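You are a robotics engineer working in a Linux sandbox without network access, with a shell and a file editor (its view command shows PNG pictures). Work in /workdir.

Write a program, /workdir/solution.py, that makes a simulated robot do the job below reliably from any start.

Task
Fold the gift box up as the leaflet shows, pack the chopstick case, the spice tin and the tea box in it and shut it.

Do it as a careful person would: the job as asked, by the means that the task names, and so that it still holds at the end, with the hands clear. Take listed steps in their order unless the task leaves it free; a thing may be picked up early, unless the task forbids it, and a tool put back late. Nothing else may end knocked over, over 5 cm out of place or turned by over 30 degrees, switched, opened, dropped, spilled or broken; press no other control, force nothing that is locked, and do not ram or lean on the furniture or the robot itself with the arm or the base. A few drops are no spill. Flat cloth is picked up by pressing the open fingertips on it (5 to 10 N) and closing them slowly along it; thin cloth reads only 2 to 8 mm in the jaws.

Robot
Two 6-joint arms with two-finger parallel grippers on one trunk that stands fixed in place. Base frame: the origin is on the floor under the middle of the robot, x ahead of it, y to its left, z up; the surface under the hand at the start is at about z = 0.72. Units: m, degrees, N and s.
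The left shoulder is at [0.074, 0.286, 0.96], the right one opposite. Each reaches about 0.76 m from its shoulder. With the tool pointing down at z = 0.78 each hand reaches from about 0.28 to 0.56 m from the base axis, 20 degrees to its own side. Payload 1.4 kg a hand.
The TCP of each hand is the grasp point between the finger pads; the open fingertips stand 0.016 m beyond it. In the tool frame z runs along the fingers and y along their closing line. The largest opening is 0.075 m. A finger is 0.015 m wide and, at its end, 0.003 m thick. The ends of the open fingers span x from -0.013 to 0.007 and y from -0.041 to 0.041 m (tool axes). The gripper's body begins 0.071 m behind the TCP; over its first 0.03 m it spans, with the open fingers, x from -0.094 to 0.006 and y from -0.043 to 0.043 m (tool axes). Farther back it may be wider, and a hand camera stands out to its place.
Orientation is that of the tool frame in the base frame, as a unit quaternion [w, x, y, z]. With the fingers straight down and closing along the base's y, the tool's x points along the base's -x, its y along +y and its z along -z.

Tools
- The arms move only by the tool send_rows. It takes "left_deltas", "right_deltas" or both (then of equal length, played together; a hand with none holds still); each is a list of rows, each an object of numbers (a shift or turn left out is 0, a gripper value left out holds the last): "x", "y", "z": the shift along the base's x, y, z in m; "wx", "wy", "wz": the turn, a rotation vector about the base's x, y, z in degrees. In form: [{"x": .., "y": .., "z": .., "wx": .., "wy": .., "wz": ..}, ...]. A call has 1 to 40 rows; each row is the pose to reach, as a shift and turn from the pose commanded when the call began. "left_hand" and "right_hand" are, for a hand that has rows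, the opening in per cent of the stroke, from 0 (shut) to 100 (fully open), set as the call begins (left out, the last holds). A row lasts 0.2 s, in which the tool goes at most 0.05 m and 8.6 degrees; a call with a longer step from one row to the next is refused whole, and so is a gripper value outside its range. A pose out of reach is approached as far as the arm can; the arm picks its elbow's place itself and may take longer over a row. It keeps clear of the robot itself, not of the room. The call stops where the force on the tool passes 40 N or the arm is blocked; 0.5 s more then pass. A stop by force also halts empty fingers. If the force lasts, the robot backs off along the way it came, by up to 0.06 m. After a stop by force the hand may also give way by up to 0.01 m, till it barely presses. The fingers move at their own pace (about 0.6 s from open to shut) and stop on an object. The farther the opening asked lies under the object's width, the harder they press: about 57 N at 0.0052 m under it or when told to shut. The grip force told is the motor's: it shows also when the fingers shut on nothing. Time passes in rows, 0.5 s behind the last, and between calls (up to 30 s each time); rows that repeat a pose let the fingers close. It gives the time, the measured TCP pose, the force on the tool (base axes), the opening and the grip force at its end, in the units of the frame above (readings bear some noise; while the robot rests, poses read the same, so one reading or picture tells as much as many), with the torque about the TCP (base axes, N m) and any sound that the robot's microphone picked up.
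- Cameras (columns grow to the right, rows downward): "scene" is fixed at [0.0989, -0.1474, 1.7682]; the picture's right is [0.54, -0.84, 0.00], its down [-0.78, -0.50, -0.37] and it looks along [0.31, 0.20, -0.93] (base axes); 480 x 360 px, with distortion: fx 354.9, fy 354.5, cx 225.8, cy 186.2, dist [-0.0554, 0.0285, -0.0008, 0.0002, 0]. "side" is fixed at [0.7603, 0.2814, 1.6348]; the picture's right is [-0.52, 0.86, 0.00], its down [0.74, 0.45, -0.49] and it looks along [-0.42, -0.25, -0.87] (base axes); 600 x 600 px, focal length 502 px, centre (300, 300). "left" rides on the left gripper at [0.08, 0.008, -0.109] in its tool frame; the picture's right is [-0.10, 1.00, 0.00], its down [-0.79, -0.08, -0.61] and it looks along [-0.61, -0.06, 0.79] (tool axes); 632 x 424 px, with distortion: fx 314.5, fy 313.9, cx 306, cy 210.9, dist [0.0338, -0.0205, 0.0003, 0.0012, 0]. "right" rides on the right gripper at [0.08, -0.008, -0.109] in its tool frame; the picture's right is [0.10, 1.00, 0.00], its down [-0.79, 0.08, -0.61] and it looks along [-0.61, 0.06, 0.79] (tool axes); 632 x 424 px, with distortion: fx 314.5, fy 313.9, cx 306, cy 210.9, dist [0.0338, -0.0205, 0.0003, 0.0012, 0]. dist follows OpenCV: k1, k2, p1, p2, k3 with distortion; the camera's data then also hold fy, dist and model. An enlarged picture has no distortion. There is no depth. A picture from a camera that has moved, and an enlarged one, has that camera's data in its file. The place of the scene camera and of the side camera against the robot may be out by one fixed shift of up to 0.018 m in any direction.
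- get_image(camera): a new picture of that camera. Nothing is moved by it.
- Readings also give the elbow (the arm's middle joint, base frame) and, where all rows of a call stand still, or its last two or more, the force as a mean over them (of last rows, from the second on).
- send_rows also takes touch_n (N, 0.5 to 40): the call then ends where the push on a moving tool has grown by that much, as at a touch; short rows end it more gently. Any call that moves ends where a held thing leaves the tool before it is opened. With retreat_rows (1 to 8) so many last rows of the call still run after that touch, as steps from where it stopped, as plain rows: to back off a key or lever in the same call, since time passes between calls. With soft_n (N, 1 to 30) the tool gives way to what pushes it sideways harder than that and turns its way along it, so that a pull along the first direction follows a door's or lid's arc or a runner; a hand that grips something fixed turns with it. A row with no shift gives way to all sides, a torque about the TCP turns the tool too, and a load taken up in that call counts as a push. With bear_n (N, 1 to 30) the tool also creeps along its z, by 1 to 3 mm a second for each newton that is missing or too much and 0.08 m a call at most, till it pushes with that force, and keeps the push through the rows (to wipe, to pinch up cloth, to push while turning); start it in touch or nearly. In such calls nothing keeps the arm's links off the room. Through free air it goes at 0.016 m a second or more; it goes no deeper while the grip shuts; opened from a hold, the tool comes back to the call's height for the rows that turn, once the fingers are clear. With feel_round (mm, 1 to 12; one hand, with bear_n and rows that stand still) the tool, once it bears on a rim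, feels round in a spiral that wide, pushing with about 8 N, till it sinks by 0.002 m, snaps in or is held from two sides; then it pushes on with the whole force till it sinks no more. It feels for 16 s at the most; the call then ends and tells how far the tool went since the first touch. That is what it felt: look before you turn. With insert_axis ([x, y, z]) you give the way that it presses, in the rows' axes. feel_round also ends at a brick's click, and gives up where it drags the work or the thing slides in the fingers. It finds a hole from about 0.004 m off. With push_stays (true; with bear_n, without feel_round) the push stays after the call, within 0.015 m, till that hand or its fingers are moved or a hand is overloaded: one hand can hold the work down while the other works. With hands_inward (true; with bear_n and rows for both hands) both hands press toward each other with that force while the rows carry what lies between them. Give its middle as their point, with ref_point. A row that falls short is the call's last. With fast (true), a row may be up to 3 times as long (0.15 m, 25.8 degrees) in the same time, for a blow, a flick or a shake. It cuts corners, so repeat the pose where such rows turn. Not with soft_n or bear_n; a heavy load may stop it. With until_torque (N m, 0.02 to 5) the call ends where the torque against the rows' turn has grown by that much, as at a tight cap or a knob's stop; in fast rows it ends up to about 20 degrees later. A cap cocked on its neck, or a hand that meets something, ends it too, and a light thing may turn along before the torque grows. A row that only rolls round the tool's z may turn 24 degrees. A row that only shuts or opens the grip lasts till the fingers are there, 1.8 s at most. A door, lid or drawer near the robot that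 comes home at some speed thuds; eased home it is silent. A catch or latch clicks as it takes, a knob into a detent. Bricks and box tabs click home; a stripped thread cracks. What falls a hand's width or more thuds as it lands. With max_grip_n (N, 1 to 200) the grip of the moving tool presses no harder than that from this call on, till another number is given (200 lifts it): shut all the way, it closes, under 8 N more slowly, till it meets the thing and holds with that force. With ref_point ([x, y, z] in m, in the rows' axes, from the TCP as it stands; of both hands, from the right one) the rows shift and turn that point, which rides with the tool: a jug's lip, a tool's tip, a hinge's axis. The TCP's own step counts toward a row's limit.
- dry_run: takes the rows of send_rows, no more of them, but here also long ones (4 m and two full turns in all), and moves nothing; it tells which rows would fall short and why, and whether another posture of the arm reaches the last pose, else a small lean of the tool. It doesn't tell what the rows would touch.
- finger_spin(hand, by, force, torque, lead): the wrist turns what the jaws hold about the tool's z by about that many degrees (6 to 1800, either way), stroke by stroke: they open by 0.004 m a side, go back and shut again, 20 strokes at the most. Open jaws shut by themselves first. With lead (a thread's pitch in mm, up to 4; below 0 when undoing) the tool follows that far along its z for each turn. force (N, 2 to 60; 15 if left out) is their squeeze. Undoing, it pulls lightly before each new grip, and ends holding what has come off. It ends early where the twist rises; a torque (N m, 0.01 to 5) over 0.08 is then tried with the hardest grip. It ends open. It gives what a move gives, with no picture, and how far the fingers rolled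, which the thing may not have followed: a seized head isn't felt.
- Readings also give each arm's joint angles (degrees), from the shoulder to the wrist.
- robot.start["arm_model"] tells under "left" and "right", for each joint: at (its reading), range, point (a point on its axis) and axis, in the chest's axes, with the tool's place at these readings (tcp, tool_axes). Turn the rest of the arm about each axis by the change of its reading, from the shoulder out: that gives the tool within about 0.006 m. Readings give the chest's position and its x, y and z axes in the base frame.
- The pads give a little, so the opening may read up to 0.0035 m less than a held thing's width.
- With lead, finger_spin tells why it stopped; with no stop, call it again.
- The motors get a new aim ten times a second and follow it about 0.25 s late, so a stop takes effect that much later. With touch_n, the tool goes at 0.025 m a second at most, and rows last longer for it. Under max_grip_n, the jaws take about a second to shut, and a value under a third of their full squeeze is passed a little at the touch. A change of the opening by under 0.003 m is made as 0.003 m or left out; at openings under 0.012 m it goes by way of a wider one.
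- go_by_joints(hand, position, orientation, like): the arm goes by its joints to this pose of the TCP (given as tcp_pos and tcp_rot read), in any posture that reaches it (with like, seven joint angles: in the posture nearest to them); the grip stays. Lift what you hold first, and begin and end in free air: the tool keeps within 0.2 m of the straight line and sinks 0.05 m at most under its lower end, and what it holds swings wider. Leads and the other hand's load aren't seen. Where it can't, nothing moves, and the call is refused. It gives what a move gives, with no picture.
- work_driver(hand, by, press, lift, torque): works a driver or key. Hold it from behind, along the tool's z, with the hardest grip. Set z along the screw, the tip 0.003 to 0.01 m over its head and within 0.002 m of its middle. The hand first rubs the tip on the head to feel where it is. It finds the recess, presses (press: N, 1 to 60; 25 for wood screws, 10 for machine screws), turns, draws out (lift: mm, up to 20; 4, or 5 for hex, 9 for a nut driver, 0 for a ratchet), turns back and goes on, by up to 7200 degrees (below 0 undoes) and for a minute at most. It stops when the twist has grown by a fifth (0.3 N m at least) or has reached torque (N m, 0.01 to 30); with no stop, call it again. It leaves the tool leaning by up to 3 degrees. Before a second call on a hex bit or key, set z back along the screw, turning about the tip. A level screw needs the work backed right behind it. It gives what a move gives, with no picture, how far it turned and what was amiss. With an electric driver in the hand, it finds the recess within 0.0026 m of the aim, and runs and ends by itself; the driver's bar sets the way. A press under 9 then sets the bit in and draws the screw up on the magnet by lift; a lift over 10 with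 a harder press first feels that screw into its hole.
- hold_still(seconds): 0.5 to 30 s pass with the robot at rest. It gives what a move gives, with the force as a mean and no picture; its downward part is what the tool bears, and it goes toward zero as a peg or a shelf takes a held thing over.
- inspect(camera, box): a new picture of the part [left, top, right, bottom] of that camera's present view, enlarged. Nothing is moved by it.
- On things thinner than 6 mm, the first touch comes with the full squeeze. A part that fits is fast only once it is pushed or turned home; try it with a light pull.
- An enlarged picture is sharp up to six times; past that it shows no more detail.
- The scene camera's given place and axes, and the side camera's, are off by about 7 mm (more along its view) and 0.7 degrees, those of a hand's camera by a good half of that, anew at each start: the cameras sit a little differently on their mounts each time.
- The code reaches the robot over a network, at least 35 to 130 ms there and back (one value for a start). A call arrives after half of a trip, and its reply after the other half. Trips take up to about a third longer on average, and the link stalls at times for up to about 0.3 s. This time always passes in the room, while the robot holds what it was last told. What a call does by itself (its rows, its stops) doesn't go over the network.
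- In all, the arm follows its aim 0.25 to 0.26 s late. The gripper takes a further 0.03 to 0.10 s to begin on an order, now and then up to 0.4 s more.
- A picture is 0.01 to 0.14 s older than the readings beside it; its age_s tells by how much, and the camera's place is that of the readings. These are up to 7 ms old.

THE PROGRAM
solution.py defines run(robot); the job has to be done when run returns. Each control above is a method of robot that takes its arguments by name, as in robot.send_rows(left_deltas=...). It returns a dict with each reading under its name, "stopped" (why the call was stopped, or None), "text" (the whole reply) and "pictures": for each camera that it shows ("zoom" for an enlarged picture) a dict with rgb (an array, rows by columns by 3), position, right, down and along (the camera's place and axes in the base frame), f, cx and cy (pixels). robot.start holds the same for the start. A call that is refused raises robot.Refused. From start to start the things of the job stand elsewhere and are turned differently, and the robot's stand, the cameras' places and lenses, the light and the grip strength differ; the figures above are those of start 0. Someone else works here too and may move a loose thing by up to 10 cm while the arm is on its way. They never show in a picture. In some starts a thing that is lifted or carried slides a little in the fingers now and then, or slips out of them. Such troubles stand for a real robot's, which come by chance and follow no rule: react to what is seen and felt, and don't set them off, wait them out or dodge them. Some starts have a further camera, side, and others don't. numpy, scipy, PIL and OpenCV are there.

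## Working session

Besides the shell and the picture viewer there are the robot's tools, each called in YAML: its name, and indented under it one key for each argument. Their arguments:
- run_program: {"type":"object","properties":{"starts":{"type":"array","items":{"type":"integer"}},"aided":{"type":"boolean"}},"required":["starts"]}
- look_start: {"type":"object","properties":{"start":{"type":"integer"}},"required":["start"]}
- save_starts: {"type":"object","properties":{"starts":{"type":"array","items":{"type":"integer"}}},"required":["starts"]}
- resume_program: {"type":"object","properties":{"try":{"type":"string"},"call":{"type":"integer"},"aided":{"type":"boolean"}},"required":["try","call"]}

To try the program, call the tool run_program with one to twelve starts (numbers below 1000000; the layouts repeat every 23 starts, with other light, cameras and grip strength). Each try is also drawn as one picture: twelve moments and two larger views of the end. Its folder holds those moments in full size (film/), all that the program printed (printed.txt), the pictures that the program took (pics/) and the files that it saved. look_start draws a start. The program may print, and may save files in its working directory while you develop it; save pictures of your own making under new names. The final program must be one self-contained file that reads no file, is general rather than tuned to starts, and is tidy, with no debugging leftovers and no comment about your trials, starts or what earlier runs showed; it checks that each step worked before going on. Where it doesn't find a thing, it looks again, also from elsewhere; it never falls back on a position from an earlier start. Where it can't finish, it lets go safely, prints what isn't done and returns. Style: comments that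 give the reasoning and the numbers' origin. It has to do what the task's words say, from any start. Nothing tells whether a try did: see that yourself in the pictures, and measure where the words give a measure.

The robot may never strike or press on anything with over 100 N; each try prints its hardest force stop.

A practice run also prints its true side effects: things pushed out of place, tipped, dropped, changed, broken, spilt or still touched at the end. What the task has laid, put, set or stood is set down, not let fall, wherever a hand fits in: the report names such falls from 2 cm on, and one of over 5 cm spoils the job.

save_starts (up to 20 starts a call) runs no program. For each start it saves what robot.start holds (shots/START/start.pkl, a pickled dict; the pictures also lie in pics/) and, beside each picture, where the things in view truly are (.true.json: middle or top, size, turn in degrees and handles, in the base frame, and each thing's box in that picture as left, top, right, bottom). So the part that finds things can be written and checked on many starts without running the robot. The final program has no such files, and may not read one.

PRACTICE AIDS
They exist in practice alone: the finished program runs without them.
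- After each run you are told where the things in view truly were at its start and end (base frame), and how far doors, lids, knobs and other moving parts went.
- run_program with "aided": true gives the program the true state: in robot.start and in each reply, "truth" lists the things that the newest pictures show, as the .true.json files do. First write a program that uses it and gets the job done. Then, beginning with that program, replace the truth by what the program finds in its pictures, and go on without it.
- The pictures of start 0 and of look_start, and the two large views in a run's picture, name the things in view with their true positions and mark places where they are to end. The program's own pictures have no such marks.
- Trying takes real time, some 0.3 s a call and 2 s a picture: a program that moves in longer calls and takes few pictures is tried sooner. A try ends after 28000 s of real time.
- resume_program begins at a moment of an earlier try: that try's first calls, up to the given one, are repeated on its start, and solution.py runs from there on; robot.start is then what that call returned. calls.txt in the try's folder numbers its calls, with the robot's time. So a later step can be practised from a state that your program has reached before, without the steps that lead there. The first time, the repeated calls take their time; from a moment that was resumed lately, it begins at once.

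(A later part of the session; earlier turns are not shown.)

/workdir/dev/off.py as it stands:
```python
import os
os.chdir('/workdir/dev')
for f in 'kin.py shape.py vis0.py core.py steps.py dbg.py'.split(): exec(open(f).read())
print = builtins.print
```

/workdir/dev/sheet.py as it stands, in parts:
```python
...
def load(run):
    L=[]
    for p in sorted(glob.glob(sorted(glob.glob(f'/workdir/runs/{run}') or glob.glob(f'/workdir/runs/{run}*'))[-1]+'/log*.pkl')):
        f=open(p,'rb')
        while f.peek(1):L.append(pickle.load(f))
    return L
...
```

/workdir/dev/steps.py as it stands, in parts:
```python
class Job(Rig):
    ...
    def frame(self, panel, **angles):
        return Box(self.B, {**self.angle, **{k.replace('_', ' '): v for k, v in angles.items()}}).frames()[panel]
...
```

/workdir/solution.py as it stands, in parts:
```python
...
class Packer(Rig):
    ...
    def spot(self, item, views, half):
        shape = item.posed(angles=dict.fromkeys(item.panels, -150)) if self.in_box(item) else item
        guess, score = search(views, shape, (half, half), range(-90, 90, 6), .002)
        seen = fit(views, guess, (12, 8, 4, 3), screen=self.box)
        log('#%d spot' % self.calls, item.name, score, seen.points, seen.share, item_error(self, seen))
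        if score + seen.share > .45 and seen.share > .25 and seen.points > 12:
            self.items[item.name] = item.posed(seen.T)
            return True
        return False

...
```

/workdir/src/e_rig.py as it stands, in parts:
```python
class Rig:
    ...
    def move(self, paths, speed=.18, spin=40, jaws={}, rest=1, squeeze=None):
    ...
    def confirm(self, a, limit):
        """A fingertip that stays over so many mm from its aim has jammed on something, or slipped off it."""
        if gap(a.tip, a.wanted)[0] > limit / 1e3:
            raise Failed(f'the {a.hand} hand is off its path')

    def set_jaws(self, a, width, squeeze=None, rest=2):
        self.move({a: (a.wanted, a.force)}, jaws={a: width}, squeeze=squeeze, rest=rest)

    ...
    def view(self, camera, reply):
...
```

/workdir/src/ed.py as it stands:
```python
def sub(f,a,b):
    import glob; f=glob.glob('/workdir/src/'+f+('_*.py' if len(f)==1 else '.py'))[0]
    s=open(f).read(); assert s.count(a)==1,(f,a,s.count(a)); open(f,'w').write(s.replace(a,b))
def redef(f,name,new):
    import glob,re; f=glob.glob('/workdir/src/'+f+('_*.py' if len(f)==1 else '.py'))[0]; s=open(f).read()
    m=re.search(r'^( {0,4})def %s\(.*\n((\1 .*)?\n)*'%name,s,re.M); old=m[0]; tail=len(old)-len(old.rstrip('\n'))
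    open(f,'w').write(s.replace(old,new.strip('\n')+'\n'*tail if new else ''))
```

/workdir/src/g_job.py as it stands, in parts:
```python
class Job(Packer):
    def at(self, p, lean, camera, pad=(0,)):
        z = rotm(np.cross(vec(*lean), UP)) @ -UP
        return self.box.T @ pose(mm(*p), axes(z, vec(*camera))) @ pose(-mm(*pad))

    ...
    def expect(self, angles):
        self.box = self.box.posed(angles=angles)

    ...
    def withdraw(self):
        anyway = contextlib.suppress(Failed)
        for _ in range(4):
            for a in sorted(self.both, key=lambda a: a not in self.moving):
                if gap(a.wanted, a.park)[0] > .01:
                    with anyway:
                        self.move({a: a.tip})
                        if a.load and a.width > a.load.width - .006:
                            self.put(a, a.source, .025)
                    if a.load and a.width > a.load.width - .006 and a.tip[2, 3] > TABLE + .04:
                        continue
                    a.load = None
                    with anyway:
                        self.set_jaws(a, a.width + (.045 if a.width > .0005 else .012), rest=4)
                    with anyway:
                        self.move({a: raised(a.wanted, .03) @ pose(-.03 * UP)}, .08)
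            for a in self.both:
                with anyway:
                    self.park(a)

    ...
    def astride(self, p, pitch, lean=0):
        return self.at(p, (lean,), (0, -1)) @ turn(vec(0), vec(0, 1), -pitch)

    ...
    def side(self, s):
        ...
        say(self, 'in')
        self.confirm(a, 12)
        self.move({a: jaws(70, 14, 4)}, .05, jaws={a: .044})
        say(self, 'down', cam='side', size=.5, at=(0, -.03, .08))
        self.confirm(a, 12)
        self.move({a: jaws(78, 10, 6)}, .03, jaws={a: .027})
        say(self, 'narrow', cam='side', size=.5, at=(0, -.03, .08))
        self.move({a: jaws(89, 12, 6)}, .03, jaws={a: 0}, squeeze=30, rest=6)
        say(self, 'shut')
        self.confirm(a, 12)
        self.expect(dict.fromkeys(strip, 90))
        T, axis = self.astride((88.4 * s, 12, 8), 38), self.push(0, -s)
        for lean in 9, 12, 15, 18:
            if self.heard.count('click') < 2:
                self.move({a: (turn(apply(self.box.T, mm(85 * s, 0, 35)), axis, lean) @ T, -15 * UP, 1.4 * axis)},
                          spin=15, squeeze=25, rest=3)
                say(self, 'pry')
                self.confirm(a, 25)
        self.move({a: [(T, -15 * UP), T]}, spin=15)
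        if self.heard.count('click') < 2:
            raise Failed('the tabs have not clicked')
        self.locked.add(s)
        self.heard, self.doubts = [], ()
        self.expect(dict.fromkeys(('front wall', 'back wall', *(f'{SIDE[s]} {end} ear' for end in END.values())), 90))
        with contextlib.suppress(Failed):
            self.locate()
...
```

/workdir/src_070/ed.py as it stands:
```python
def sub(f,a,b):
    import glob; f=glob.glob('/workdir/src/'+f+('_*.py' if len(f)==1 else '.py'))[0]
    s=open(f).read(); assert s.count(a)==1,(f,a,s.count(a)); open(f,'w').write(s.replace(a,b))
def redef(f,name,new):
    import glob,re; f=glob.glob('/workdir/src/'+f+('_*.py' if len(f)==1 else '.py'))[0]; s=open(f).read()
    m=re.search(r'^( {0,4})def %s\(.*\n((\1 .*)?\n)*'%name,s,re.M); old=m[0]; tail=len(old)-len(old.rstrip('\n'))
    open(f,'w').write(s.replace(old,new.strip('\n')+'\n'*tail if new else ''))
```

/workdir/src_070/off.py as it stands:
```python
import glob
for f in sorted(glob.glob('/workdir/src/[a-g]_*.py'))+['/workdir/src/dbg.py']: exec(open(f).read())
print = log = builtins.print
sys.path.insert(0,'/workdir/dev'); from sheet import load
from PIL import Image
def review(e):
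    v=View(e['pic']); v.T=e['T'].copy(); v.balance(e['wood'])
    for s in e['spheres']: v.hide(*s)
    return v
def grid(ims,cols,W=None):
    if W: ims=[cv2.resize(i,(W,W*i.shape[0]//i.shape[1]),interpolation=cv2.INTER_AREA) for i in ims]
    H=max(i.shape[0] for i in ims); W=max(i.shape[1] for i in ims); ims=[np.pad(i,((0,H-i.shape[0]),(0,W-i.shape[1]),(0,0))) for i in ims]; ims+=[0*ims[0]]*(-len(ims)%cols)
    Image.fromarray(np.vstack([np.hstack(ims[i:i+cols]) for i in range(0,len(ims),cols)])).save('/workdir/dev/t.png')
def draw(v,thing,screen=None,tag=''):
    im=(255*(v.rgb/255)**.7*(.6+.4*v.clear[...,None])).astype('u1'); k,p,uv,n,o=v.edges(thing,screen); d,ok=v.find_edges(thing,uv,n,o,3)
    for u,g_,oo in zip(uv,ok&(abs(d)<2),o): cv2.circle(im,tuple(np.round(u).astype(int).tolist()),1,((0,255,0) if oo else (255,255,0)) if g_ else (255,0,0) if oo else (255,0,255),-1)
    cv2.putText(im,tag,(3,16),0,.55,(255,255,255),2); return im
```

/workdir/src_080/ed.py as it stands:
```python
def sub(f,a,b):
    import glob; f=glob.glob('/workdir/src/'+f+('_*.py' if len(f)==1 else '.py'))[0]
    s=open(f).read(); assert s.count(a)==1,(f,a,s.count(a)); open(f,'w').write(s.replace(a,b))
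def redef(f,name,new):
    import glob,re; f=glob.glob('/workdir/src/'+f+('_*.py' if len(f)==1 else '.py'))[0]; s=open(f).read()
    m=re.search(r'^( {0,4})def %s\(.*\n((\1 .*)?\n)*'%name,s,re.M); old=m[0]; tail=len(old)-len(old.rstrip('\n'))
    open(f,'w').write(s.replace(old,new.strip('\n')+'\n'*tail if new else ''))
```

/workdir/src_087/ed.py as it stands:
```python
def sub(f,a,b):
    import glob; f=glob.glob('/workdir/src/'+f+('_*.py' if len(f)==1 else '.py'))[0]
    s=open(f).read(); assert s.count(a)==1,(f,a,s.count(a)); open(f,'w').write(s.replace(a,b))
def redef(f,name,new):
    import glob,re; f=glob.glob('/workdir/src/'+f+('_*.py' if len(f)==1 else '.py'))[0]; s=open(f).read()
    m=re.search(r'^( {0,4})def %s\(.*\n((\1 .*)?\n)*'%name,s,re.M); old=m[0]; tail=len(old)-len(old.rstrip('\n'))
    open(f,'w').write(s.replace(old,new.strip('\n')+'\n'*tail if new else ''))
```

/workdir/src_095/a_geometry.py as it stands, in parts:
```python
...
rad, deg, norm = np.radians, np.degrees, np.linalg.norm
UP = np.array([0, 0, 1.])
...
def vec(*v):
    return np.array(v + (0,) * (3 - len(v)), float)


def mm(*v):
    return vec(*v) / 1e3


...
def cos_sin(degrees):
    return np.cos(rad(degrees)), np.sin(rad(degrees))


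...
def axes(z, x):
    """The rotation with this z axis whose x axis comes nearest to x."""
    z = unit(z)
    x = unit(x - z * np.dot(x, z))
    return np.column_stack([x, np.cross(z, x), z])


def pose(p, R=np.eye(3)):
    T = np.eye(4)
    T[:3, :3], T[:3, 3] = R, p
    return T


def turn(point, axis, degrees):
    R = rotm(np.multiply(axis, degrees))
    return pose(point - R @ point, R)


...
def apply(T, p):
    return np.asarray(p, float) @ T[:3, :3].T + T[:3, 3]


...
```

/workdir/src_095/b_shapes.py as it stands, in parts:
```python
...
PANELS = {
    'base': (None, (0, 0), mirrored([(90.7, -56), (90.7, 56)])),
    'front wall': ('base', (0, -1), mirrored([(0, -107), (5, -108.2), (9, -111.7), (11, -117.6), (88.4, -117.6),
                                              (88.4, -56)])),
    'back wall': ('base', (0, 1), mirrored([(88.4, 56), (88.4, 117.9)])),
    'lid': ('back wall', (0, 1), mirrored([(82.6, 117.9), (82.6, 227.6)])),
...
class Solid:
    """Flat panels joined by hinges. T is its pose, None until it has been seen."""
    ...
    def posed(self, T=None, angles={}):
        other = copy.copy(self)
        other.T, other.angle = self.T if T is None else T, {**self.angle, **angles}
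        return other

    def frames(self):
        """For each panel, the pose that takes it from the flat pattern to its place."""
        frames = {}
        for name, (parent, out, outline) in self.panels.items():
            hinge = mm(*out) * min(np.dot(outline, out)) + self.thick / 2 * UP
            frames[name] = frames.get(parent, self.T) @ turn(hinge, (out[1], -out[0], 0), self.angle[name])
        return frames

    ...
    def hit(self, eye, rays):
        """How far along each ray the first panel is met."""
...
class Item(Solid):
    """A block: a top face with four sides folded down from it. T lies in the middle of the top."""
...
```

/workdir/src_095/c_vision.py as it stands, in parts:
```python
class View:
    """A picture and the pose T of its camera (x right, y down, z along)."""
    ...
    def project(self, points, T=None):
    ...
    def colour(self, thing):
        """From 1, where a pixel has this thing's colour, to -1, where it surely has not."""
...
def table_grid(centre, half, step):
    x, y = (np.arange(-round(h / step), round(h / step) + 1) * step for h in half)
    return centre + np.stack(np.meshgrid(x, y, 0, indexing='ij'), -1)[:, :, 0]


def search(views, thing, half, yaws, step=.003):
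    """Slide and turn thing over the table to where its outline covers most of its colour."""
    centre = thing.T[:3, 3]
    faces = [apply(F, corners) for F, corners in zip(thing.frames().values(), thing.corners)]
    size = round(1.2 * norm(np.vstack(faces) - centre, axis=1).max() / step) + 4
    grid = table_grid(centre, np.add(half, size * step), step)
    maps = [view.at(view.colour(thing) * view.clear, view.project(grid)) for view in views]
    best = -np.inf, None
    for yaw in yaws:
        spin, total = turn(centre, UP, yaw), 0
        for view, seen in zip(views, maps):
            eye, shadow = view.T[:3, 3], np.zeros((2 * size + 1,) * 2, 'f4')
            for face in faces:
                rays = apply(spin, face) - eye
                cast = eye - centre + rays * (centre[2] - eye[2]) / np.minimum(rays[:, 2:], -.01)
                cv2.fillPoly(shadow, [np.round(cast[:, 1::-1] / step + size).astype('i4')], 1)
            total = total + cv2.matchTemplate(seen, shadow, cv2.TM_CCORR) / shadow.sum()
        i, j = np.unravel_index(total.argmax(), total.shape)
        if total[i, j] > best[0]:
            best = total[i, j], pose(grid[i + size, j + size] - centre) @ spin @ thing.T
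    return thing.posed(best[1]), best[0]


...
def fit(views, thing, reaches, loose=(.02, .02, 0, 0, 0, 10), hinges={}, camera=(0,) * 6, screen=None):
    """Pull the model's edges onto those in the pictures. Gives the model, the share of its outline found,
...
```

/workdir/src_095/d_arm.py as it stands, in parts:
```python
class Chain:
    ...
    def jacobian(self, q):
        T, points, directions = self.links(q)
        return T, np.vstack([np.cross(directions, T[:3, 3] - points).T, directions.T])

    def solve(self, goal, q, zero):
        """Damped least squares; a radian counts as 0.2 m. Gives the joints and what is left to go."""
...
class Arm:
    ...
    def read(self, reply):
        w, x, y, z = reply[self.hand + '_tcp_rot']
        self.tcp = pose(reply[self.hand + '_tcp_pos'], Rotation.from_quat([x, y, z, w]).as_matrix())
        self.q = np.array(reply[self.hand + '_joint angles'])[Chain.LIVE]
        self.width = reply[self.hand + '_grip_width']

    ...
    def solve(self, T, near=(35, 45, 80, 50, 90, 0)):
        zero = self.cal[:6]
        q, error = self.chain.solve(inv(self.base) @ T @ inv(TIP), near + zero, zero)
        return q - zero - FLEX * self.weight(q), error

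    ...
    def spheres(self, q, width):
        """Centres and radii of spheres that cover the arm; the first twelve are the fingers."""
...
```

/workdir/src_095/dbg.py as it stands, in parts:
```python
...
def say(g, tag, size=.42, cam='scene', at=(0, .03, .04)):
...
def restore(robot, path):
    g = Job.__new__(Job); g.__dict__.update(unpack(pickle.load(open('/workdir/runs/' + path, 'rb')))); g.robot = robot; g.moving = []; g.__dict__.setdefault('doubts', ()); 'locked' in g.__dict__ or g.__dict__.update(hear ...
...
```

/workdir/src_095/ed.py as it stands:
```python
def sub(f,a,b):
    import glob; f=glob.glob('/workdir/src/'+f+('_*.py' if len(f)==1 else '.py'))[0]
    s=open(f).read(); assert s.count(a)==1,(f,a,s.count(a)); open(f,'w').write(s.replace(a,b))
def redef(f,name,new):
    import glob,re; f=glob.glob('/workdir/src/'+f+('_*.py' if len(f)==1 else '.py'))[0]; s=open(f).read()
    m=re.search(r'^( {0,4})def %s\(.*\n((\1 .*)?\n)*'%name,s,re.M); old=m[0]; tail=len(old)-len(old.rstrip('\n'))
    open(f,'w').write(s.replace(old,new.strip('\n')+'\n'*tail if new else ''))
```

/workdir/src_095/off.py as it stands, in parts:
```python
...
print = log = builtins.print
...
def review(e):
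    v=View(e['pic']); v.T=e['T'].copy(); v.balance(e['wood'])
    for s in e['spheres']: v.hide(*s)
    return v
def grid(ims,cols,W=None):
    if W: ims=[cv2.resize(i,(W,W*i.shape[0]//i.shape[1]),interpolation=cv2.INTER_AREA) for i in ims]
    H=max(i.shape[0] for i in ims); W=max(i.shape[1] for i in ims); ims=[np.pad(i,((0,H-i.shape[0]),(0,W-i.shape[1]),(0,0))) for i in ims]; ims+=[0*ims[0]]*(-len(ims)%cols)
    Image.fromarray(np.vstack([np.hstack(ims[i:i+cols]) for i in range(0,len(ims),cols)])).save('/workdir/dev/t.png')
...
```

```bash
cd /workdir && for d in runs/085_start* runs/088_start*; do echo -n "${d#runs/}: "; grep -E "^#[0-9]+ (shut|pry) |^side" $d/out.txt | head -9 | sed -E 's/^#[0-9]+ //' | cut -c1-75 | tr '\n' ';'; echo; done; diff <(sed -n '/def side/,/def on_tuck/p' src_087/g_job.py) <(sed -n '/def side/,/def on_tuck/p' src_095/g_job.py)
```

```text
085_start0: shut L [-93 8 4] e[-4 -1 -3] w2 R [84 10 15] e[-5 0 3] w6;pry R [84 8 8] e[-9 -3 0] w10;pry R [85 10 9] e[-9 -2 -1] w12;shut L [-85 12 16] e[4 2 4] w6 R [90 7 4] e[2 -3 -3] w6;pry L [-87 12 10] e[6 0 1] w10;pry L [-87 13 10] e[7 1 1] w12;
085_start1: side: a hand fell short;
085_start10: shut L [-89 8 4] e[0 -1 -2] w2 R [85 11 15] e[-4 1 3] w7;pry R [82 14 11] e[-10 2 2] w8;pry R [81 16 11] e[-13 4 2] w10;pry R [82 17 12] e[-13 5 2] w13;shut L [-84 13 16] e[5 4 4] w6 R [93 12 6] e[6 0 -1] w6;pry L [-84 11 7] e[9 0 -2] w9;pry L [-84 12 7] e[10 0 -2] w12;pry L [-86 13 7] e[10 1 -3] w15;
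085_start11: side: a hand fell short;
085_start12: shut L [-90 13 4] e[-1 -1 -3] w2 R [87 12 14] e[-2 2 2] w6;pry R [85 12 9] e[-7 0 0] w9;pry R [87 13 9] e[-7 1 0] w12;shut L [-85 13 15] e[4 3 3] w6 R [92 9 5] e[2 -2 -2] w6;pry L [-83 11 7] e[10 -1 -2] w8;pry L [-82 14 6] e[12 2 -3] w11;pry L [-82 14 7] e[13 2 -3] w14;
085_start13: 
085_start14: shut L [-90 2 3] e[-4 -3 -4] w2 R [85 13 15] e[-4 4 3] w6;pry R [83 12 9] e[-10 0 0] w8;pry R [84 13 8] e[-10 1 -1] w12;pry R [85 14 8] e[-11 2 -2] w14;shut L [-86 12 15] e[3 2 2] w6 R [90 4 3] e[2 -4 -4] w6;pry L [-85 15 10] e[8 3 1] w9;pry L [-86 15 10] e[8 3 0] w12;pry L [-87 15 9] e[8 3 -1] w14;
085_start15: shut L [-90 8 3] e[-2 0 -3] w2 R [84 12 15] e[-5 2 3] w6;pry R [85 13 9] e[-7 1 0] w9;pry R [86 13 8] e[-8 1 -1] w12;shut L [-84 11 15] e[5 1 3] w6 R [92 4 3] e[4 -5 -4] w6;pry L [-84 9 6] e[9 -3 -2] w9;pry L [-85 10 6] e[9 -2 -3] w12;pry L [-86 11 7] e[10 -1 -3] w14;
085_start16: side: the box is not where and as it should be;
085_start2: shut L [-92 9 5] e[-2 -2 -2] w2 R [85 12 16] e[-4 2 4] w7;pry R [84 11 11] e[-9 0 2] w8;pry R [86 13 11] e[-8 1 2] w12;shut L [-85 14 16] e[4 4 4] w6 R [91 6 4] e[3 -3 -3] w6;pry L [-87 16 12] e[6 4 3] w10;pry L [-89 16 11] e[5 4 1] w12;pry L [-89 17 11] e[7 4 1] w15;
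085_start3: shut L [-92 6 4] e[-3 -3 -3] w2 R [86 13 16] e[-4 3 4] w7;pry R [81 14 10] e[-12 3 1] w7;pry R [82 16 10] e[-12 4 1] w11;pry R [83 15 9] e[-12 3 0] w14;shut L [-86 12 14] e[3 3 2] w6 R [90 10 6] e[1 0 -1] w6;pry L [-86 13 9] e[6 2 0] w9;pry L [-87 14 9] e[7 2 -1] w12;
085_start6: 
088_start1: shut L [-90 13 7] e[1 0 0] w2 R [86 13 15] e[-3 3 3] w6;pry R [87 12 8] e[-6 0 -1] w9;pry R [88 13 8] e[-6 1 -1] w12;shut L [-86 14 16] e[3 5 4] w6 R [88 11 9] e[-3 1 2] w6;pry L [-86 15 10] e[6 3 2] w9;
088_start11: shut L [-88 18 6] e[-2 -2 -1] w1 R [85 13 15] e[-4 3 3] w6;pry R [86 14 10] e[-7 2 1] w10;pry R [86 15 10] e[-8 3 1] w12;side: stopped in row 1 (right hand): the force on the tool passed its limit;side: the left hand is off its path;side: the left hand is off its path;side: the left hand is off its path;side: the left hand is off its path;
088_start13: shut L [-91 14 7] e[0 1 0] w2 R [85 14 15] e[-4 4 3] w6;pry R [79 12 7] e[-13 0 -2] w8;pry R [78 14 6] e[-16 2 -3] w11;pry R [79 15 7] e[-17 3 -3] w13;side: stopped in row 5 (right hand): the force on the tool passed its limit;side: the left hand is off its path;side: the left hand is off its path;side: the left hand is off its path;side: the left hand is off its path;
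088_start18: shut L [-89 18 9] e[1 3 2] w2 R [86 13 16] e[-3 3 3] w6;pry R [85 16 10] e[-8 4 1] w9;pry R [86 16 11] e[-8 4 1] w12;shut L [-86 13 13] e[3 3 1] w6 R [91 18 12] e[-3 4 4] w6;pry L [-88 14 7] e[5 2 -2] w10;pry L [-89 14 7] e[5 2 -3] w12;pry L [-90 14 7] e[5 2 -3] w15;
088_start19: side: the box is not where and as it should be;side: the box is not where and as it should be;side: the box is not where and as it should be;side: the box is not where and as it should be;side: the box is not where and as it should be;
088_start20: shut L [-89 18 7] e[-1 1 0] w2 R [87 13 14] e[-3 3 2] w6;pry R [87 13 8] e[-6 1 -1] w10;pry R [88 13 8] e[-6 2 -1] w12;shut L [-86 13 16] e[3 3 4] w6 R [90 13 10] e[-1 3 3] w6;pry L [-85 13 7] e[8 1 -2] w10;pry L [-85 14 8] e[9 2 -2] w12;
088_start21: shut L [-90 20 7] e[-1 -1 0] w2 R [87 12 16] e[-2 3 4] w6;pry R [87 14 12] e[-6 2 3] w9;pry R [88 15 12] e[-6 3 2] w12;shut L [-87 12 17] e[2 2 5] w6 R [90 14 9] e[0 2 2] w6;pry L [-85 15 11] e[8 3 2] w9;pry L [-86 15 11] e[8 3 1] w12;pry L [-87 15 11] e[8 3 1] w14;
088_start22: 
088_start23: shut L [-90 13 6] e[-1 -1 -1] w2 R [87 13 16] e[-2 3 4] w7;pry R [86 12 10] e[-7 0 1] w8;pry R [85 13 9] e[-9 2 0] w11;pry R [87 14 9] e[-9 2 -1] w14;shut L [-85 15 18] e[4 5 6] w6 R [89 13 9] e[-3 2 3] w6;pry L [-88 15 12] e[5 3 3] w10;pry L [-90 15 11] e[4 3 2] w12;
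088_start31: shut L [-88 13 6] e[1 -2 0] w2 R [87 11 14] e[-2 1 2] w6;pry R [85 14 10] e[-7 2 1] w9;pry R [86 14 10] e[-7 2 0] w12;side: the box has been moved;side: stopped in row 5 (right hand): the force on the tool passed its limit;side: the box has been moved;shut L [-83 12 14] e[6 3 2] w6 R [94 13 18] e[-5 11 11] w6;pry L [-82 10 5] e[11 -2 -4] w8;pry L [-82 12 6] e[12 0 -4] w10;
088_start39: side: stopped in row 5 (left hand): the force on the tool passed its limit ;side: the box is not where and as it should be;side: the box is not where and as it should be;side: the box is not where and as it should be;side: the box is not where and as it should be;
088_start6: side: stopped in row 4 (left hand): the force on the tool passed its limit ;side: the box is not where and as it should be;side: the box is not where and as it should be;side: a hand fell short;side: a hand fell short;
18a19,20
>         if s in self.locked:
>             return
21a24,25
>         strip = [f'{SIDE[s]} {part}' for part in ('outer wall', 'wall top', 'inner wall')]
>         self.doubts = [{part: range(0, 91, step) for part, step in zip(strip, (15, 30, 45))}]
35a40,41
>         self.let_go(holder)
>         self.park(holder)
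39a46
>         say(self, 'down', cam='side', size=.5, at=(0, -.03, .08))
42c49
<         self.heard.clear()
---
>         say(self, 'narrow', cam='side', size=.5, at=(0, -.03, .08))
46,48c53
<         self.expect({f'{SIDE[s]} {part}': 90 for part in ('outer wall', 'wall top', 'inner wall')})
<         self.let_go(holder)
<         self.park(holder)
---
>         self.expect(dict.fromkeys(strip, 90))
58a64,65
>         self.locked.add(s)
>         self.heard, self.doubts = [], ()
```

```bash
cd /workdir && S=45 FROM=495 TO=535 src/l | cut -c1-150 | head -24; S=45 FROM=240 TO=256 src/l | cut -c1-250; python3 dev/sheet.py 096_start45 4 390 STOP 508-522
```

```text
== 096_start45
== 096_start45
```

View /workdir/dev/t.png

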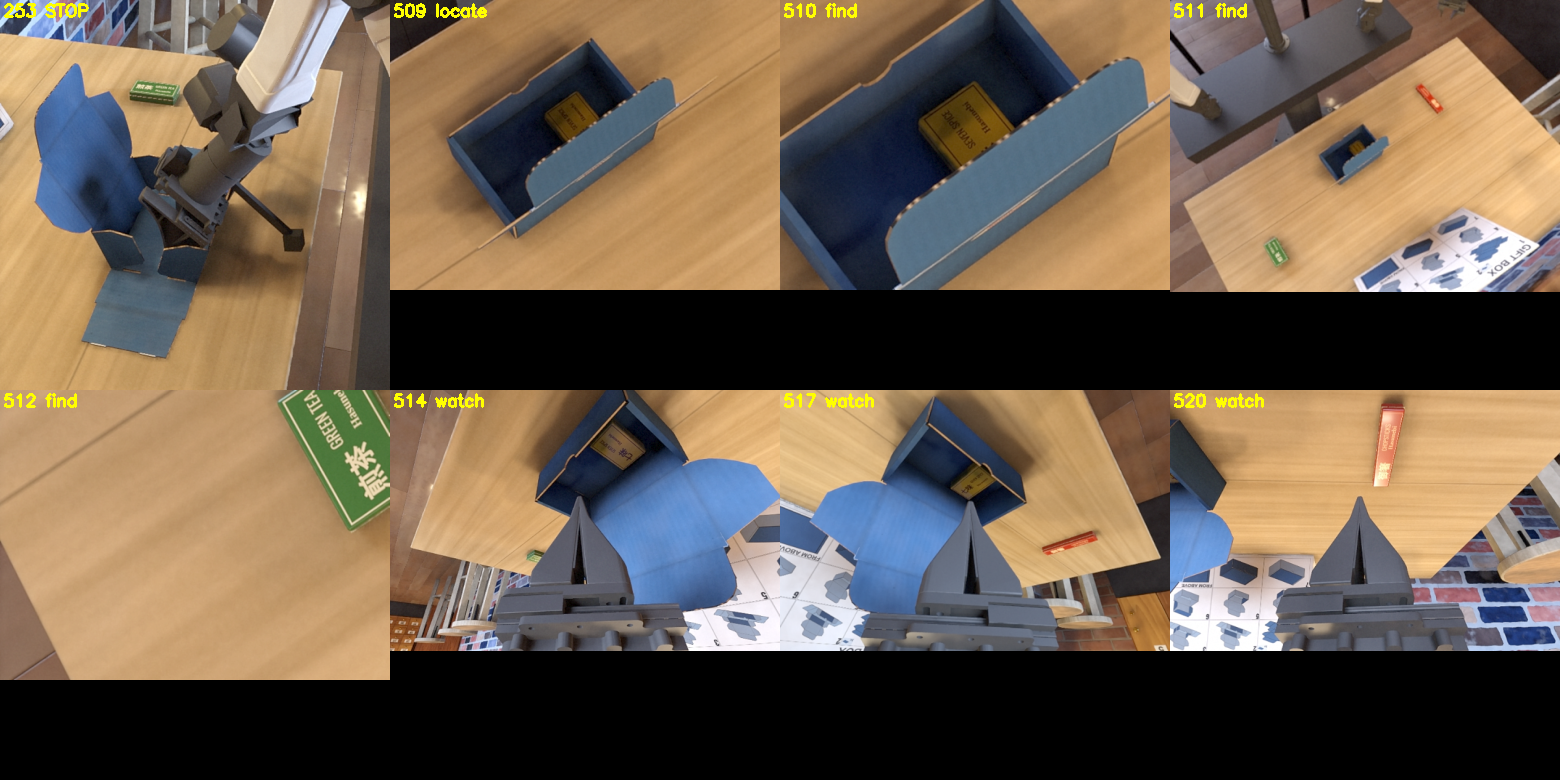

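```bash
cd /workdir && cat src/l; awk '/^#24[0-9]/,/^#25[5-9]/' runs/096_start45/out.txt | cut -c1-200 | head -12; grep -E "^#5(0[5-9]|1[0-9]) |slide" runs/096_start45/out.txt | head -12; grep -hE "^slide|^packed" runs/096_start{42,34,28,40}/out.txt | tr '\n' ';'; cat src/t10.py
```

```text
#!/bin/bash
# l [grep -v pattern] : log of the newest run
cd /workdir/runs; n=${R:-$(ls | tail -1 | cut -c1-3)}; for d in ${n}_start${S:-*}; do echo == $d; sed -n "/${FROM:-.}/,/${TO:-zzzz}/p" $d/out.txt | grep -Ev " spot |^sight|^width${1:+|$1}" | cut -c1-${W:-170}; done
#241 half L [-34 23 0] e[0 -5 -4] w54 R [104 41 36] e[5 2 -3]
#242 ear L [-35 23 0] e[0 -5 -4] w54 R [58 51 21] e[1 0 0]
#246 locate 259 0.78 err [-1.1 -0.3 0. ] lfe 94/81
#248 round L [-38 -19 -1] e[-2 -6 -5] w54 R [72 -49 38] e[-4 3 5] w42
!252 stopped in row 2 (left hand): the force on the tool passed its limit at 40 N (the readings are from after the stop); the commanded pose is now the mea
#253 STOP L [-35 -12 6] e[1 1 2] w54 R [58 -53 34] e[3 5 2] w11 | bw=67 fw=77 lbe=87 lfe=81 rfe=166 | box 408 0 -90
ears: stopped in row 2 (left hand): the force on the tool passed its limit at 40 N (the readings are from after the stop); the commanded pose is now the measured one
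#269 locate 693 0.74 err [-1.5 -0. -0.3] rfe 88 rbe 91
#271 locate 295 0.77 err [-1. -0.3 -0.2] lfe 94/80
#277 locate 543 0.68 err [-1.3 -0.1 -0.3] lfe 94/75 rfe 88/89 rbe 90/90
CHECKPOINT ears 277 t=592 22:06:05
#279 locate 292 0.77 err [-1. -0.3 -0.3] lfe 94/75
slide 42 1.00 [-3.9 -0.2 -1.3] [-0. 0.3 -0. ]
slide 23 0.68 [-1.7 0. -1.4] [0. -2.8 -0.2]
slide 33 0.82 [3.8 0.6 -2.8] [0. -2.4 -0.5]
slide 11 0.32 [7.5 -0.3 -0.4] [-0. 0.3 -0.1]
#506 put R [-32 1 6] e[-1 1 1] w52
#509 locate 206 0.91 err [-1.6 -0.4 -0.7]
#510 spot spice tin -0.02 3 0.08 [10. 9. -73.]
#512 spot spice tin 0.00 0 0.00 [-216. 618. 33.]
#515 spot spice tin 0.00 0 0.00 [-220. 548. 81.]
#518 spot spice tin 0.00 0 0.00 [-281. -197. -63.]
slide 43 0.93 [2.9 0.4 -3.2] [-0. -0.4 0.2];slide 33 1.00 [-6.6 0.3 -1.6] [0. -0.1 -0.1];slide 23 0.79 [5.9 -0.1 -1.2] [0. -1.1 -0.1];packed [-30.6 0.3 20. ];slide 26 0.81 [3.2 -0.2 -1.9] [0. 0.9 0. ];packed [30.6 -0.2 20. ];slide 34 0.71 [1. 0.6 0.3] [0. 1.8 0. ];packed [0.8 5.9 37. ];slide 40 1.00 [0.2 -0.9 -1.2] [-0. -0.1 0.1];slide 41 0.93 [2.9 -0.3 -1.9] [-0. -0.7 0.2];slide 34 1.00 [-1.9 1.1 -1.2] [-0. -1.6 0.1];slide 23 0.70 [0.8 0.2 -1.7] [-0. 1.6 -0.3];packed [-30.1 -1. 20. ];slide 29 0.88 [3.9 -0.7 -2.4] [0. 0.1 0.2];packed [33.1 3.1 20. ];slide 39 0.83 [0.4 -0.3 0. ] [0. 1.4 0.2];packed [-1.8 5.3 37. ];slide 31 0.84 [-0.2 0. -1. ] [-0. 0.5 -0.1];slide 32 0.84 [-9. 0.2 -1.4] [-0. -1.9 0.1];slide 23 0.77 [-6. -0.4 -0.3] [-0. 0.4 -0.4];packed [-29.6 -3. 20. ];slide 27 0.90 [5.9 0.1 -1.5] [-0. 0.5 -0.3];packed [33.2 0.7 20. ];slide 33 0.70 [-0.5 -0.5 0.1] [-0. 1. -0.6];packed [-0.3 4.5 37. ];slide 44 1.00 [1.7 0.5 -1.5] [0. -0.1 -0. ];slide 39 1.00 [-4.7 0.6 -0.8] [-0. -0.8 0. ];slide 38 1.00 [2.5 -0.6 -3. ] [0. 0.6 0.4];slide 19 0.59 [0.8 -0.2 -0.9] [0. -1.1 -0.1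];packed [-28.7 1.7 20. ];slide 21 0.60 [1.3 -0. -1.4] [0. -2. -0.3];packed [32.2 1.8 20. ];slide 39 0.80 [-2.1 0.8 -0.7] [0. 2. 0.1];packed [0.5 7.6 37. ];exec(open('/workdir/src/off.py').read())
if not os.path.exists('/tmp/inbox.pkl'):
    A=[]
    for st,n,name in (0,330,1),(2,291,1),(15,307,1),(14,292,1),(3,325,1),(10,385,1),(10,404,2),(12,331,2),(14,318,2),(3,344,2),(10,440,0),(3,378,0):
        A+=[(st,e,list(GOODS)[name]) for e in load('085_start%d'%st) if e['n']==n]
    pickle.dump(A,open('/tmp/inbox.pkl','wb'))
ims=[]
for st,e,n in pickle.load(open('/tmp/inbox.pkl','rb')):
    v=review(e); it=Item(n); it=it.posed(e['items'][n],dict.fromkeys(it.panels,-150)); box=Solid('gift box',PANELS,1.6,0.).posed(*e['box'])
    gs,sc=search([v],it,(.05,.05),range(-90,90,6),.002); s=fit([v],gs,(12,8,4,3),screen=box)
    u=v.project(apply(it.T,np.array([(x,0,0) for x in np.linspace(-.028,.028,5)])+(0,.012,0)))
    print(st,n,'%.2f %d %.2f'%(sc,s.points,s.share),'warm',(v.at(v.warmth,u)*100).round())
    ims+=[draw(v,s,box)[60:300,100:380],np.dstack([128+v.colour(it)*127]*3).astype('u1')[60:300,100:380]]
grid(ims,8,170)
```

```bash
cd /workdir && cat > src/t13.py <<'E'
exec(open('/workdir/src/off.py').read())
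if not os.path.exists('/workdir/dev/inbox2.pkl'):
    A=[]
    for d in sorted(glob.glob('/workdir/runs/096_start*')+glob.glob('/workdir/runs/095_start*')):
        for e in load(os.path.basename(d)):
            if e['tag']=='find' and e['cam']=='scene' and e['box'][1]['left inner wall']>80 and e['pic']['f']>800:
                for n,T in e['items'].items():
                    v=View(e['pic']); v.T=e['T']
                    if T is not None and norm(T[:2,3]-e['box'][0][:2,3])<.06 and norm(v.project(T[:3,3])-v.size/2)<25: A.append((d[-2:],e,n))
    A=[a for i,a in enumerate(A) if (a[0],a[2]) not in [(b[0],b[2]) for b in A[:i]]]
    pickle.dump(A,open('/workdir/dev/inbox2.pkl','wb'))
for st,e,n in pickle.load(open('/workdir/dev/inbox2.pkl','rb')):
    v=review(e); it=Item(n); it=it.posed(e['items'][n],dict.fromkeys(it.panels,-150)); box=Solid('gift box',PANELS,1.6,0.).posed(*e['box'])
    gs,sc=search([v],it,(.05,.05),range(-90,90,6),.002); s=fit([v],gs,(12,8,4,3),screen=box)
    P=apply(it.T,table_grid(vec(0),(it.length/2-.005,it.width/2-.005),.002).reshape(-1,3)); P=P[box.hit(v.T[:3,3],P-v.T[:3,3])>1]; u=v.project(P)
    print(st,n[:5],'%.2f %d %.2f'%(sc,s.points,s.share),'vis',len(P),'warm %.2f tint %.3f'%(np.median(v.at(v.warmth,u)),np.median(v.at(v.tint,u))),[int(np.median(v.at(v.rgb[...,i],u))) for i in range(3)],e['wood'].round(),'col %.2f'%v.at(v.colour(it),u).mean())
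E
python3 src/t13.py
```

```text
31 tea b 0.83 59 0.95 vis 703 warm 0.18 tint 0.135 [9, 19, 6] [174. 132.  80.] col 0.98
31 chops 0.78 62 0.79 vis 549 warm 0.71 tint -0.186 [53, 10, 6] [174. 132.  80.] col 0.77
28 spice 0.62 30 0.56 vis 527 warm 0.74 tint 0.043 [71, 46, 6] [142. 104.  62.] col 0.86
28 tea b 0.80 51 0.85 vis 703 warm 0.07 tint 0.114 [14, 26, 14] [142. 104.  62.] col 0.90
28 chops 0.85 46 0.61 vis 549 warm 0.50 tint -0.143 [62, 14, 19] [142. 104.  62.] col 0.78
34 spice 0.82 28 0.53 vis 527 warm 0.69 tint 0.132 [34, 31, 5] [80. 58. 37.] col 1.00
34 tea b 0.87 46 0.81 vis 703 warm -0.30 tint 0.209 [3, 17, 11] [80. 58. 37.] col 0.99
34 chops 0.72 49 0.65 vis 549 warm 0.64 tint -0.210 [44, 9, 9] [80. 58. 37.] col 0.72
40 tea b 0.84 44 0.73 vis 703 warm -0.03 tint 0.175 [10, 24, 12] [137.  99.  58.] col 0.99
40 chops 0.85 43 0.57 vis 549 warm 0.74 tint -0.243 [65, 9, 6] [137.  99.  58.] col 0.84
42 spice 0.50 25 0.46 vis 527 warm 0.80 tint 0.034 [68, 39, 2] [177. 123.  70.] col 0.82
42 tea b 0.85 44 0.75 vis 703 warm 0.19 tint 0.146 [10, 20, 6] [177. 123.  70.] col 0.99
42 chops 0.87 42 0.56 vis 549 warm 0.72 tint -0.219 [55, 7, 5] [177. 123.  70.] col 0.90
45 spice -0.02 3 0.08 vis 340 warm 0.75 tint 0.039 [60, 37, 3] [199. 140.  86.] col 0.82
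```

```bash
cd /workdir && cat > src/t14.py <<'E'
exec(open('/workdir/src/off.py').read())
for st in 45,42,34,28:
  g=restore(None,'096_start%d/cp_ears.pkl'%st); g.expect({'front wall':80,'back wall':67})
  for s in 1,-1:
    a,h=g.arm[s],g.arm[-s]; frame=g.box.frames()['front wall']; out=[]
    H=g.astride((-35*s,-12,4),36); qh=h.solve(H)[0]; Q,R=h.spheres(qh,.054)
    for angle,width in (115,42),(165,11):
        c,n=cos_sin(angle); T=frame@pose(mm(88.4*s,-87)+mm(s*(35*c+2*n),0,35*n-2*c-width/2),axes((-.8*s,.6,0),vec(0,1)))
        P,r=a.spheres(a.solve(T)[0],width/1e3); D=norm(P[:,None]-Q,axis=2)-R-r[:,None]; out+=[round(D.min()*1e3),tuple(map(int,np.unravel_index(D.argmin(),D.shape)))]
    print(st,s,out,qh.round(),np.linalg.svd(h.chain.jacobian(qh)[1])[1][-1].round(3))
E
python3 src/t14.py; grep -h -B3 "^!.*40 N" runs/088_start{6,39,11}/out.txt runs/090*/out.txt | cut -c1-160 | head -30
```

```text
45 1 [48, (16, 25), 29, (6, 12)] [ 44.  37. 122.  -9. 110.  36.] 0.158
45 -1 [38, (17, 25), 29, (7, 13)] [ 45.  42. 111.   5. 116.  45.] 0.147
42 1 [43, (16, 25), 29, (6, 12)] [ 44.  40. 115.  -2. 115.  37.] 0.15
42 -1 [42, (17, 25), 29, (7, 13)] [ 46.  40. 116.  -5. 115.  41.] 0.152
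34 1 [42, (16, 25), 29, (6, 12)] [ 45.  38. 118.  -6. 115.  40.] 0.153
34 -1 [43, (17, 25), 29, (7, 13)] [ 45.  41. 113.  -1. 115.  41.] 0.15
28 1 [44, (16, 25), 29, (6, 12)] [ 46.  40. 115.  -4. 115.  30.] 0.151
28 -1 [41, (17, 25), 29, (7, 13)] [ 44.  40. 115.  -1. 113.  40.] 0.151
#295 locate 348 0.94 err [-0.5 0. -0.1] lfe 95/79
#299 locate 324 0.92 err [-0.4 0.1 -0.1] fw 91/83 lfe 95/79
#301 round L [-39 -17 2] e[-3 -4 -2] w54 R [72 -45 33] e[-3 -1 2] w42
!304 stopped in row 7 (left hand): the force on the tool passed its limit at 40 N (the readings are from after the stop); the commanded pose is now the mea
--
#361 up L [-89 10 8] e[2 0 0] R [106 -1 73] e[1 2 0] w42
#362 open L [-88 10 8] e[2 0 0] R [77 -5 57] e[-2 -2 -2] w42
#364 in L [-89 9 7] e[2 -1 0] R [74 -4 39] e[-6 -1 0] w34
!367 stopped in row 4 (left hand): the force on the tool passed its limit at 40 N (the readings are from after the stop); the commanded pose is now the mea
--
#249 up L [-89 16 6] e[3 0 -1] w1 R [107 -1 71] e[2 2 -2] w42
#250 open L [-89 15 5] e[2 -1 -1] w1 R [80 -3 56] e[0 0 -3] w42
#252 in L [-89 16 6] e[2 -1 -1] w1 R [74 0 40] e[-6 3 1] w36
!255 stopped in row 5 (left hand): the force on the tool passed its limit at 40 N (the readings are from after the stop); the commanded pose is now the mea
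--
#299 up L [-105 -2 71] e[0 1 -2] w42 R [86 12 10] e[-5 1 4] w6
#300 open L [-78 -7 57] e[1 -4 -3] w42 R [86 12 10] e[-5 1 3] w6
#302 in L [-73 -3 39] e[6 0 0] w36 R [87 12 10] e[-5 1 3] w6
!305 stopped in row 1 (right hand): the force on the tool passed its limit at 40 N (the readings are from after the stop); the commanded pose is now the me
```

```bash
cd /workdir/src && python3 - <<'E'
from ed import *
sub('g',"""        say(self, 'shut')
        self.confirm(a, 12)
""","""        say(self, 'shut', cam='side', size=.5, at=(0, -.03, .08))
        self.confirm(a, 21)
""")
sub('g',"""        for lean in 9, 12, 15, 18:
            if self.heard.count('click') < 2:
                self.move({a: (turn(apply(self.box.T, mm(85 * s, 0, 35)), axis, lean) @ T, -15 * UP, 1.4 * axis)},
                          spin=15, squeeze=25, rest=3)
                say(self, 'pry')
""","""        for lean, squeeze in (9, 25), (12, 25), (15, 25), (0, 25), (9, 45), (13, 45), (17, 45):
            if self.heard.count('click') < 2:
                self.move({a: (turn(apply(self.box.T, mm(85 * s, 0, 35)), axis, lean) @ T, -15 * UP,
                               .055 * squeeze * bool(lean) * axis)}, spin=15, jaws={a: 0}, squeeze=squeeze, rest=3)
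                say(self, 'pry', cam='side', size=.5, at=(0, -.03, .08))
""")
sub('g',"self.set_jaws(a, a.width + (.045 if a.width > .0005 else .012), rest=4)","self.set_jaws(a, .075 if a.width > .0005 else .012, rest=6)")
sub('c',"def search(views, thing, half, yaws, step=.003):","def search(views, thing, half, yaws, step=.003, screen=None):")
sub('c',"""    best = -np.inf, None
    for yaw in yaws:
""","""    for view, seen in zip(views, maps):
        if screen:
            seen *= screen.hit(view.T[:3, 3], grid.reshape(-1, 3) - view.T[:3, 3]).reshape(seen.shape) > 1
    best = -np.inf, None
    for yaw in yaws:
""")
sub('f',"range(-90, 90, 6), .002)","range(-90, 90, 6), .002, self.box)")
sub('t13',"range(-90,90,6),.002)","range(-90,90,6),.002,box)")
E
python3 t13.py | cut -c1-30 | tr '\n' ';'
PRE='
@wrap(Rig,"confirm")
def _(g,inner,a,limit):
    if limit==21 and g.locked:
        g.n=getattr(g,"n",0)+1
        if g.n<2: raise Failed("test")
    inner(g,a,limit)
' SHOW=side ./mk 096_start32/ears/side 096_start29/side/sides
```

```text
31 tea b 0.83 59 0.95 vis 703 ;31 chops 0.78 62 0.79 vis 549 ;28 spice 0.62 30 0.56 vis 527 ;28 tea b 0.80 51 0.85 vis 703 ;28 chops 0.85 46 0.61 vis 549 ;34 spice 0.82 28 0.53 vis 527 ;34 tea b 0.87 46 0.81 vis 703 ;34 chops 0.72 49 0.65 vis 549 ;40 tea b 0.84 44 0.73 vis 703 ;40 chops 0.85 43 0.57 vis 549 ;42 spice 0.50 25 0.46 vis 527 ;42 tea b 0.85 44 0.75 vis 703 ;42 chops 0.87 42 0.56 vis 549 ;45 spice 0.41 25 0.83 vis 340 ;
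```

resume_program:
  try: "096_start32"
  call: 264
  aided: true

```text
start 32: the program ran to its end; ended at 675 s after 51 calls; force stops 0; side effects: none; picture: runs/097_start32/film.png
truly, at the start (base frame, m): gift box middle [0.379, 0.047, 0.721], turned -126.0 degrees; chopstick case middle [0.343, 0.406, 0.728], turned 27.0 degrees; gift box inside top [0.382, 0.045, 0.722], turned -126.0 degrees; spice tin middle [0.344, -0.327, 0.729], turned -81.0 degrees; tea box middle [0.45, -0.306, 0.729], turned 99.0 degrees; gift box left front ear middle [0.377, 0.189, 0.721], turned to -0.0 degrees (shut 90.0, open 0.0); gift box front wall middle [0.309, 0.098, 0.721], turned to 0.0 degrees (shut 90.0, open 0.0); gift box left outer wall middle [0.451, 0.146, 0.721], turned to -0.0 degrees (shut 90.0, open 0.0); gift box left wall top middle [0.471, 0.172, 0.721], turned to 0.0 degrees (shut 90.0, open 0.0); gift box right back ear middle [0.381, -0.095, 0.721], turned to 0.0 degrees (shut 90.0, open 0.0); gift box right inner wall middle [0.268, -0.105, 0.721], turned to 0.0 degrees (shut 90.0, open 0.0); gift box left inner wall middle [0.49, 0.199, 0.721], turned to 0.0 degrees (shut 90.0, open 0.0); gift box right lid wing middle [0.457, -0.141, 0.721], turned to 0.0 degrees (shut 90.0, open 0.0); gift box right wall top middle [0.287, -0.078, 0.721], turned to 0.0 degrees (shut 90.0, open 0.0); gift box right outer wall middle [0.307, -0.052, 0.721], turned to -0.0 degrees (shut 90.0, open 0.0); gift box left back ear middle [0.515, 0.088, 0.721], turned to 0.0 degrees (shut 90.0, open 0.0)
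truly, at the end (base frame, m): gift box middle [0.411, -0.004, 0.721], turned -90.0 degrees; chopstick case middle [0.343, 0.406, 0.728], turned 27.0 degrees; gift box inside top [0.415, -0.003, 0.722], turned -90.0 degrees; spice tin middle [0.361, -0.373, 0.729], turned 0.0 degrees; tea box middle [0.484, -0.374, 0.729], turned 179.0 degrees; gift box left inner wall middle [0.411, 0.185, 0.721], turned to 0.0 degrees (shut 90.0, open 0.0)
truly, parts that move: gift box left front ear turns from 90 (shut) to 0 (open) degrees: -0 at the start, -10.9 to 168 on the way, 89.2 at the end; gift box front wall turns from 90 (shut) to 0 (open) degrees: 0 at the start, 0 to 146.2 on the way, 87.2 at the end; gift box left outer wall turns from 90 (shut) to 0 (open) degrees: -0 at the start, -0 to 7.7 on the way, 0 at the end; gift box left wall top turns from 90 (shut) to 0 (open) degrees: 0 at the start, 0 to 0 on the way, -0 at the end; gift box right back ear turns from 90 (shut) to 0 (open) degrees: 0 at the start, -5.4 to 159.2 on the way, 89.5 at the end; gift box right inner wall turns from 90 (shut) to 0 (open) degrees: 0 at the start, 0 to 101.1 on the way, 92.1 at the end; gift box left inner wall turns from 90 (shut) to 0 (open) degrees: 0 at the start, 0 to 0 on the way, 0 at the end; gift box right lid wing turns from 90 (shut) to 0 (open) degrees: 0 at the start, 0 to 1.2 on the way, 1.2 at the end
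```

resume_program:
  try: "096_start29"
  call: 320
  aided: true

```text
start 29: the program ran to its end; ended at 846 s after 96 calls; force stops 0; side effects: none; picture: runs/098_start29/film.png
truly, at the start (base frame, m): gift box middle [0.535, 0.062, 0.721], turned 64.0 degrees; chopstick case middle [0.534, 0.348, 0.728], turned -128.0 degrees; gift box inside top [0.531, 0.063, 0.722], turned 64.0 degrees; spice tin middle [0.404, -0.322, 0.729], turned 117.0 degrees; tea box middle [0.478, -0.229, 0.729], turned -178.0 degrees; gift box left lid wing middle [0.332, 0.043, 0.721], turned to 0.0 degrees (shut 90.0, open 0.0); gift box left back ear middle [0.409, -0.003, 0.721], turned to 0.0 degrees (shut 90.0, open 0.0); gift box left inner wall middle [0.453, -0.108, 0.721], turned to 0.0 degrees (shut 90.0, open 0.0); gift box left wall top middle [0.467, -0.078, 0.721], turned to 0.0 degrees (shut 90.0, open 0.0); gift box left outer wall middle [0.482, -0.048, 0.721], turned to -0.0 degrees (shut 90.0, open 0.0); gift box lid middle [0.38, 0.137, 0.721], turned to -0.0 degrees (shut 90.0, open 0.0); gift box tuck flap middle [0.305, 0.174, 0.721], turned to -0.0 degrees (shut 90.0, open 0.0); gift box back wall middle [0.457, 0.1, 0.721], turned to -0.0 degrees (shut 90.0, open 0.0); gift box right lid wing middle [0.425, 0.233, 0.721], turned to 0.0 degrees (shut 90.0, open 0.0); gift box left front ear middle [0.562, -0.078, 0.721], turned to -0.0 degrees (shut 90.0, open 0.0); gift box right back ear middle [0.508, 0.201, 0.721], turned to 0.0 degrees (shut 90.0, open 0.0)
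truly, at the end (base frame, m): gift box middle [0.396, -0.001, 0.721], turned -91.0 degrees; chopstick case middle [0.533, 0.366, 0.728], turned 180.0 degrees; gift box inside top [0.4, -0.001, 0.722], turned -91.0 degrees; spice tin middle [0.407, -0.373, 0.729], turned 179.0 degrees; tea box middle [0.527, -0.373, 0.729], turned 179.0 degrees
truly, parts that move: gift box left lid wing turns from 90 (shut) to 0 (open) degrees: 0 at the start, 0 to 0 on the way, 0 at the end; gift box left back ear turns from 90 (shut) to 0 (open) degrees: 0 at the start, -5.1 to 154.7 on the way, 89.5 at the end; gift box left inner wall turns from 90 (shut) to 0 (open) degrees: 0 at the start, -0.3 to 109.9 on the way, 92.3 at the end; gift box left wall top turns from 90 (shut) to 0 (open) degrees: 0 at the start, -0.1 to 102.1 on the way, 88.1 at the end; gift box left outer wall turns from 90 (shut) to 0 (open) degrees: -0 at the start, -0.6 to 90.4 on the way, 89.6 at the end; gift box lid turns from 90 (shut) to 0 (open) degrees: -0 at the start, -24.4 to 9.6 on the way, -10 at the end; gift box tuck flap turns from 90 (shut) to 0 (open) degrees: -0 at the start, -0 to 58 on the way, 21.3 at the end; gift box back wall turns from 90 (shut) to 0 (open) degrees: -0 at the start, -0 to 141.8 on the way, 90.1 at the end
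```

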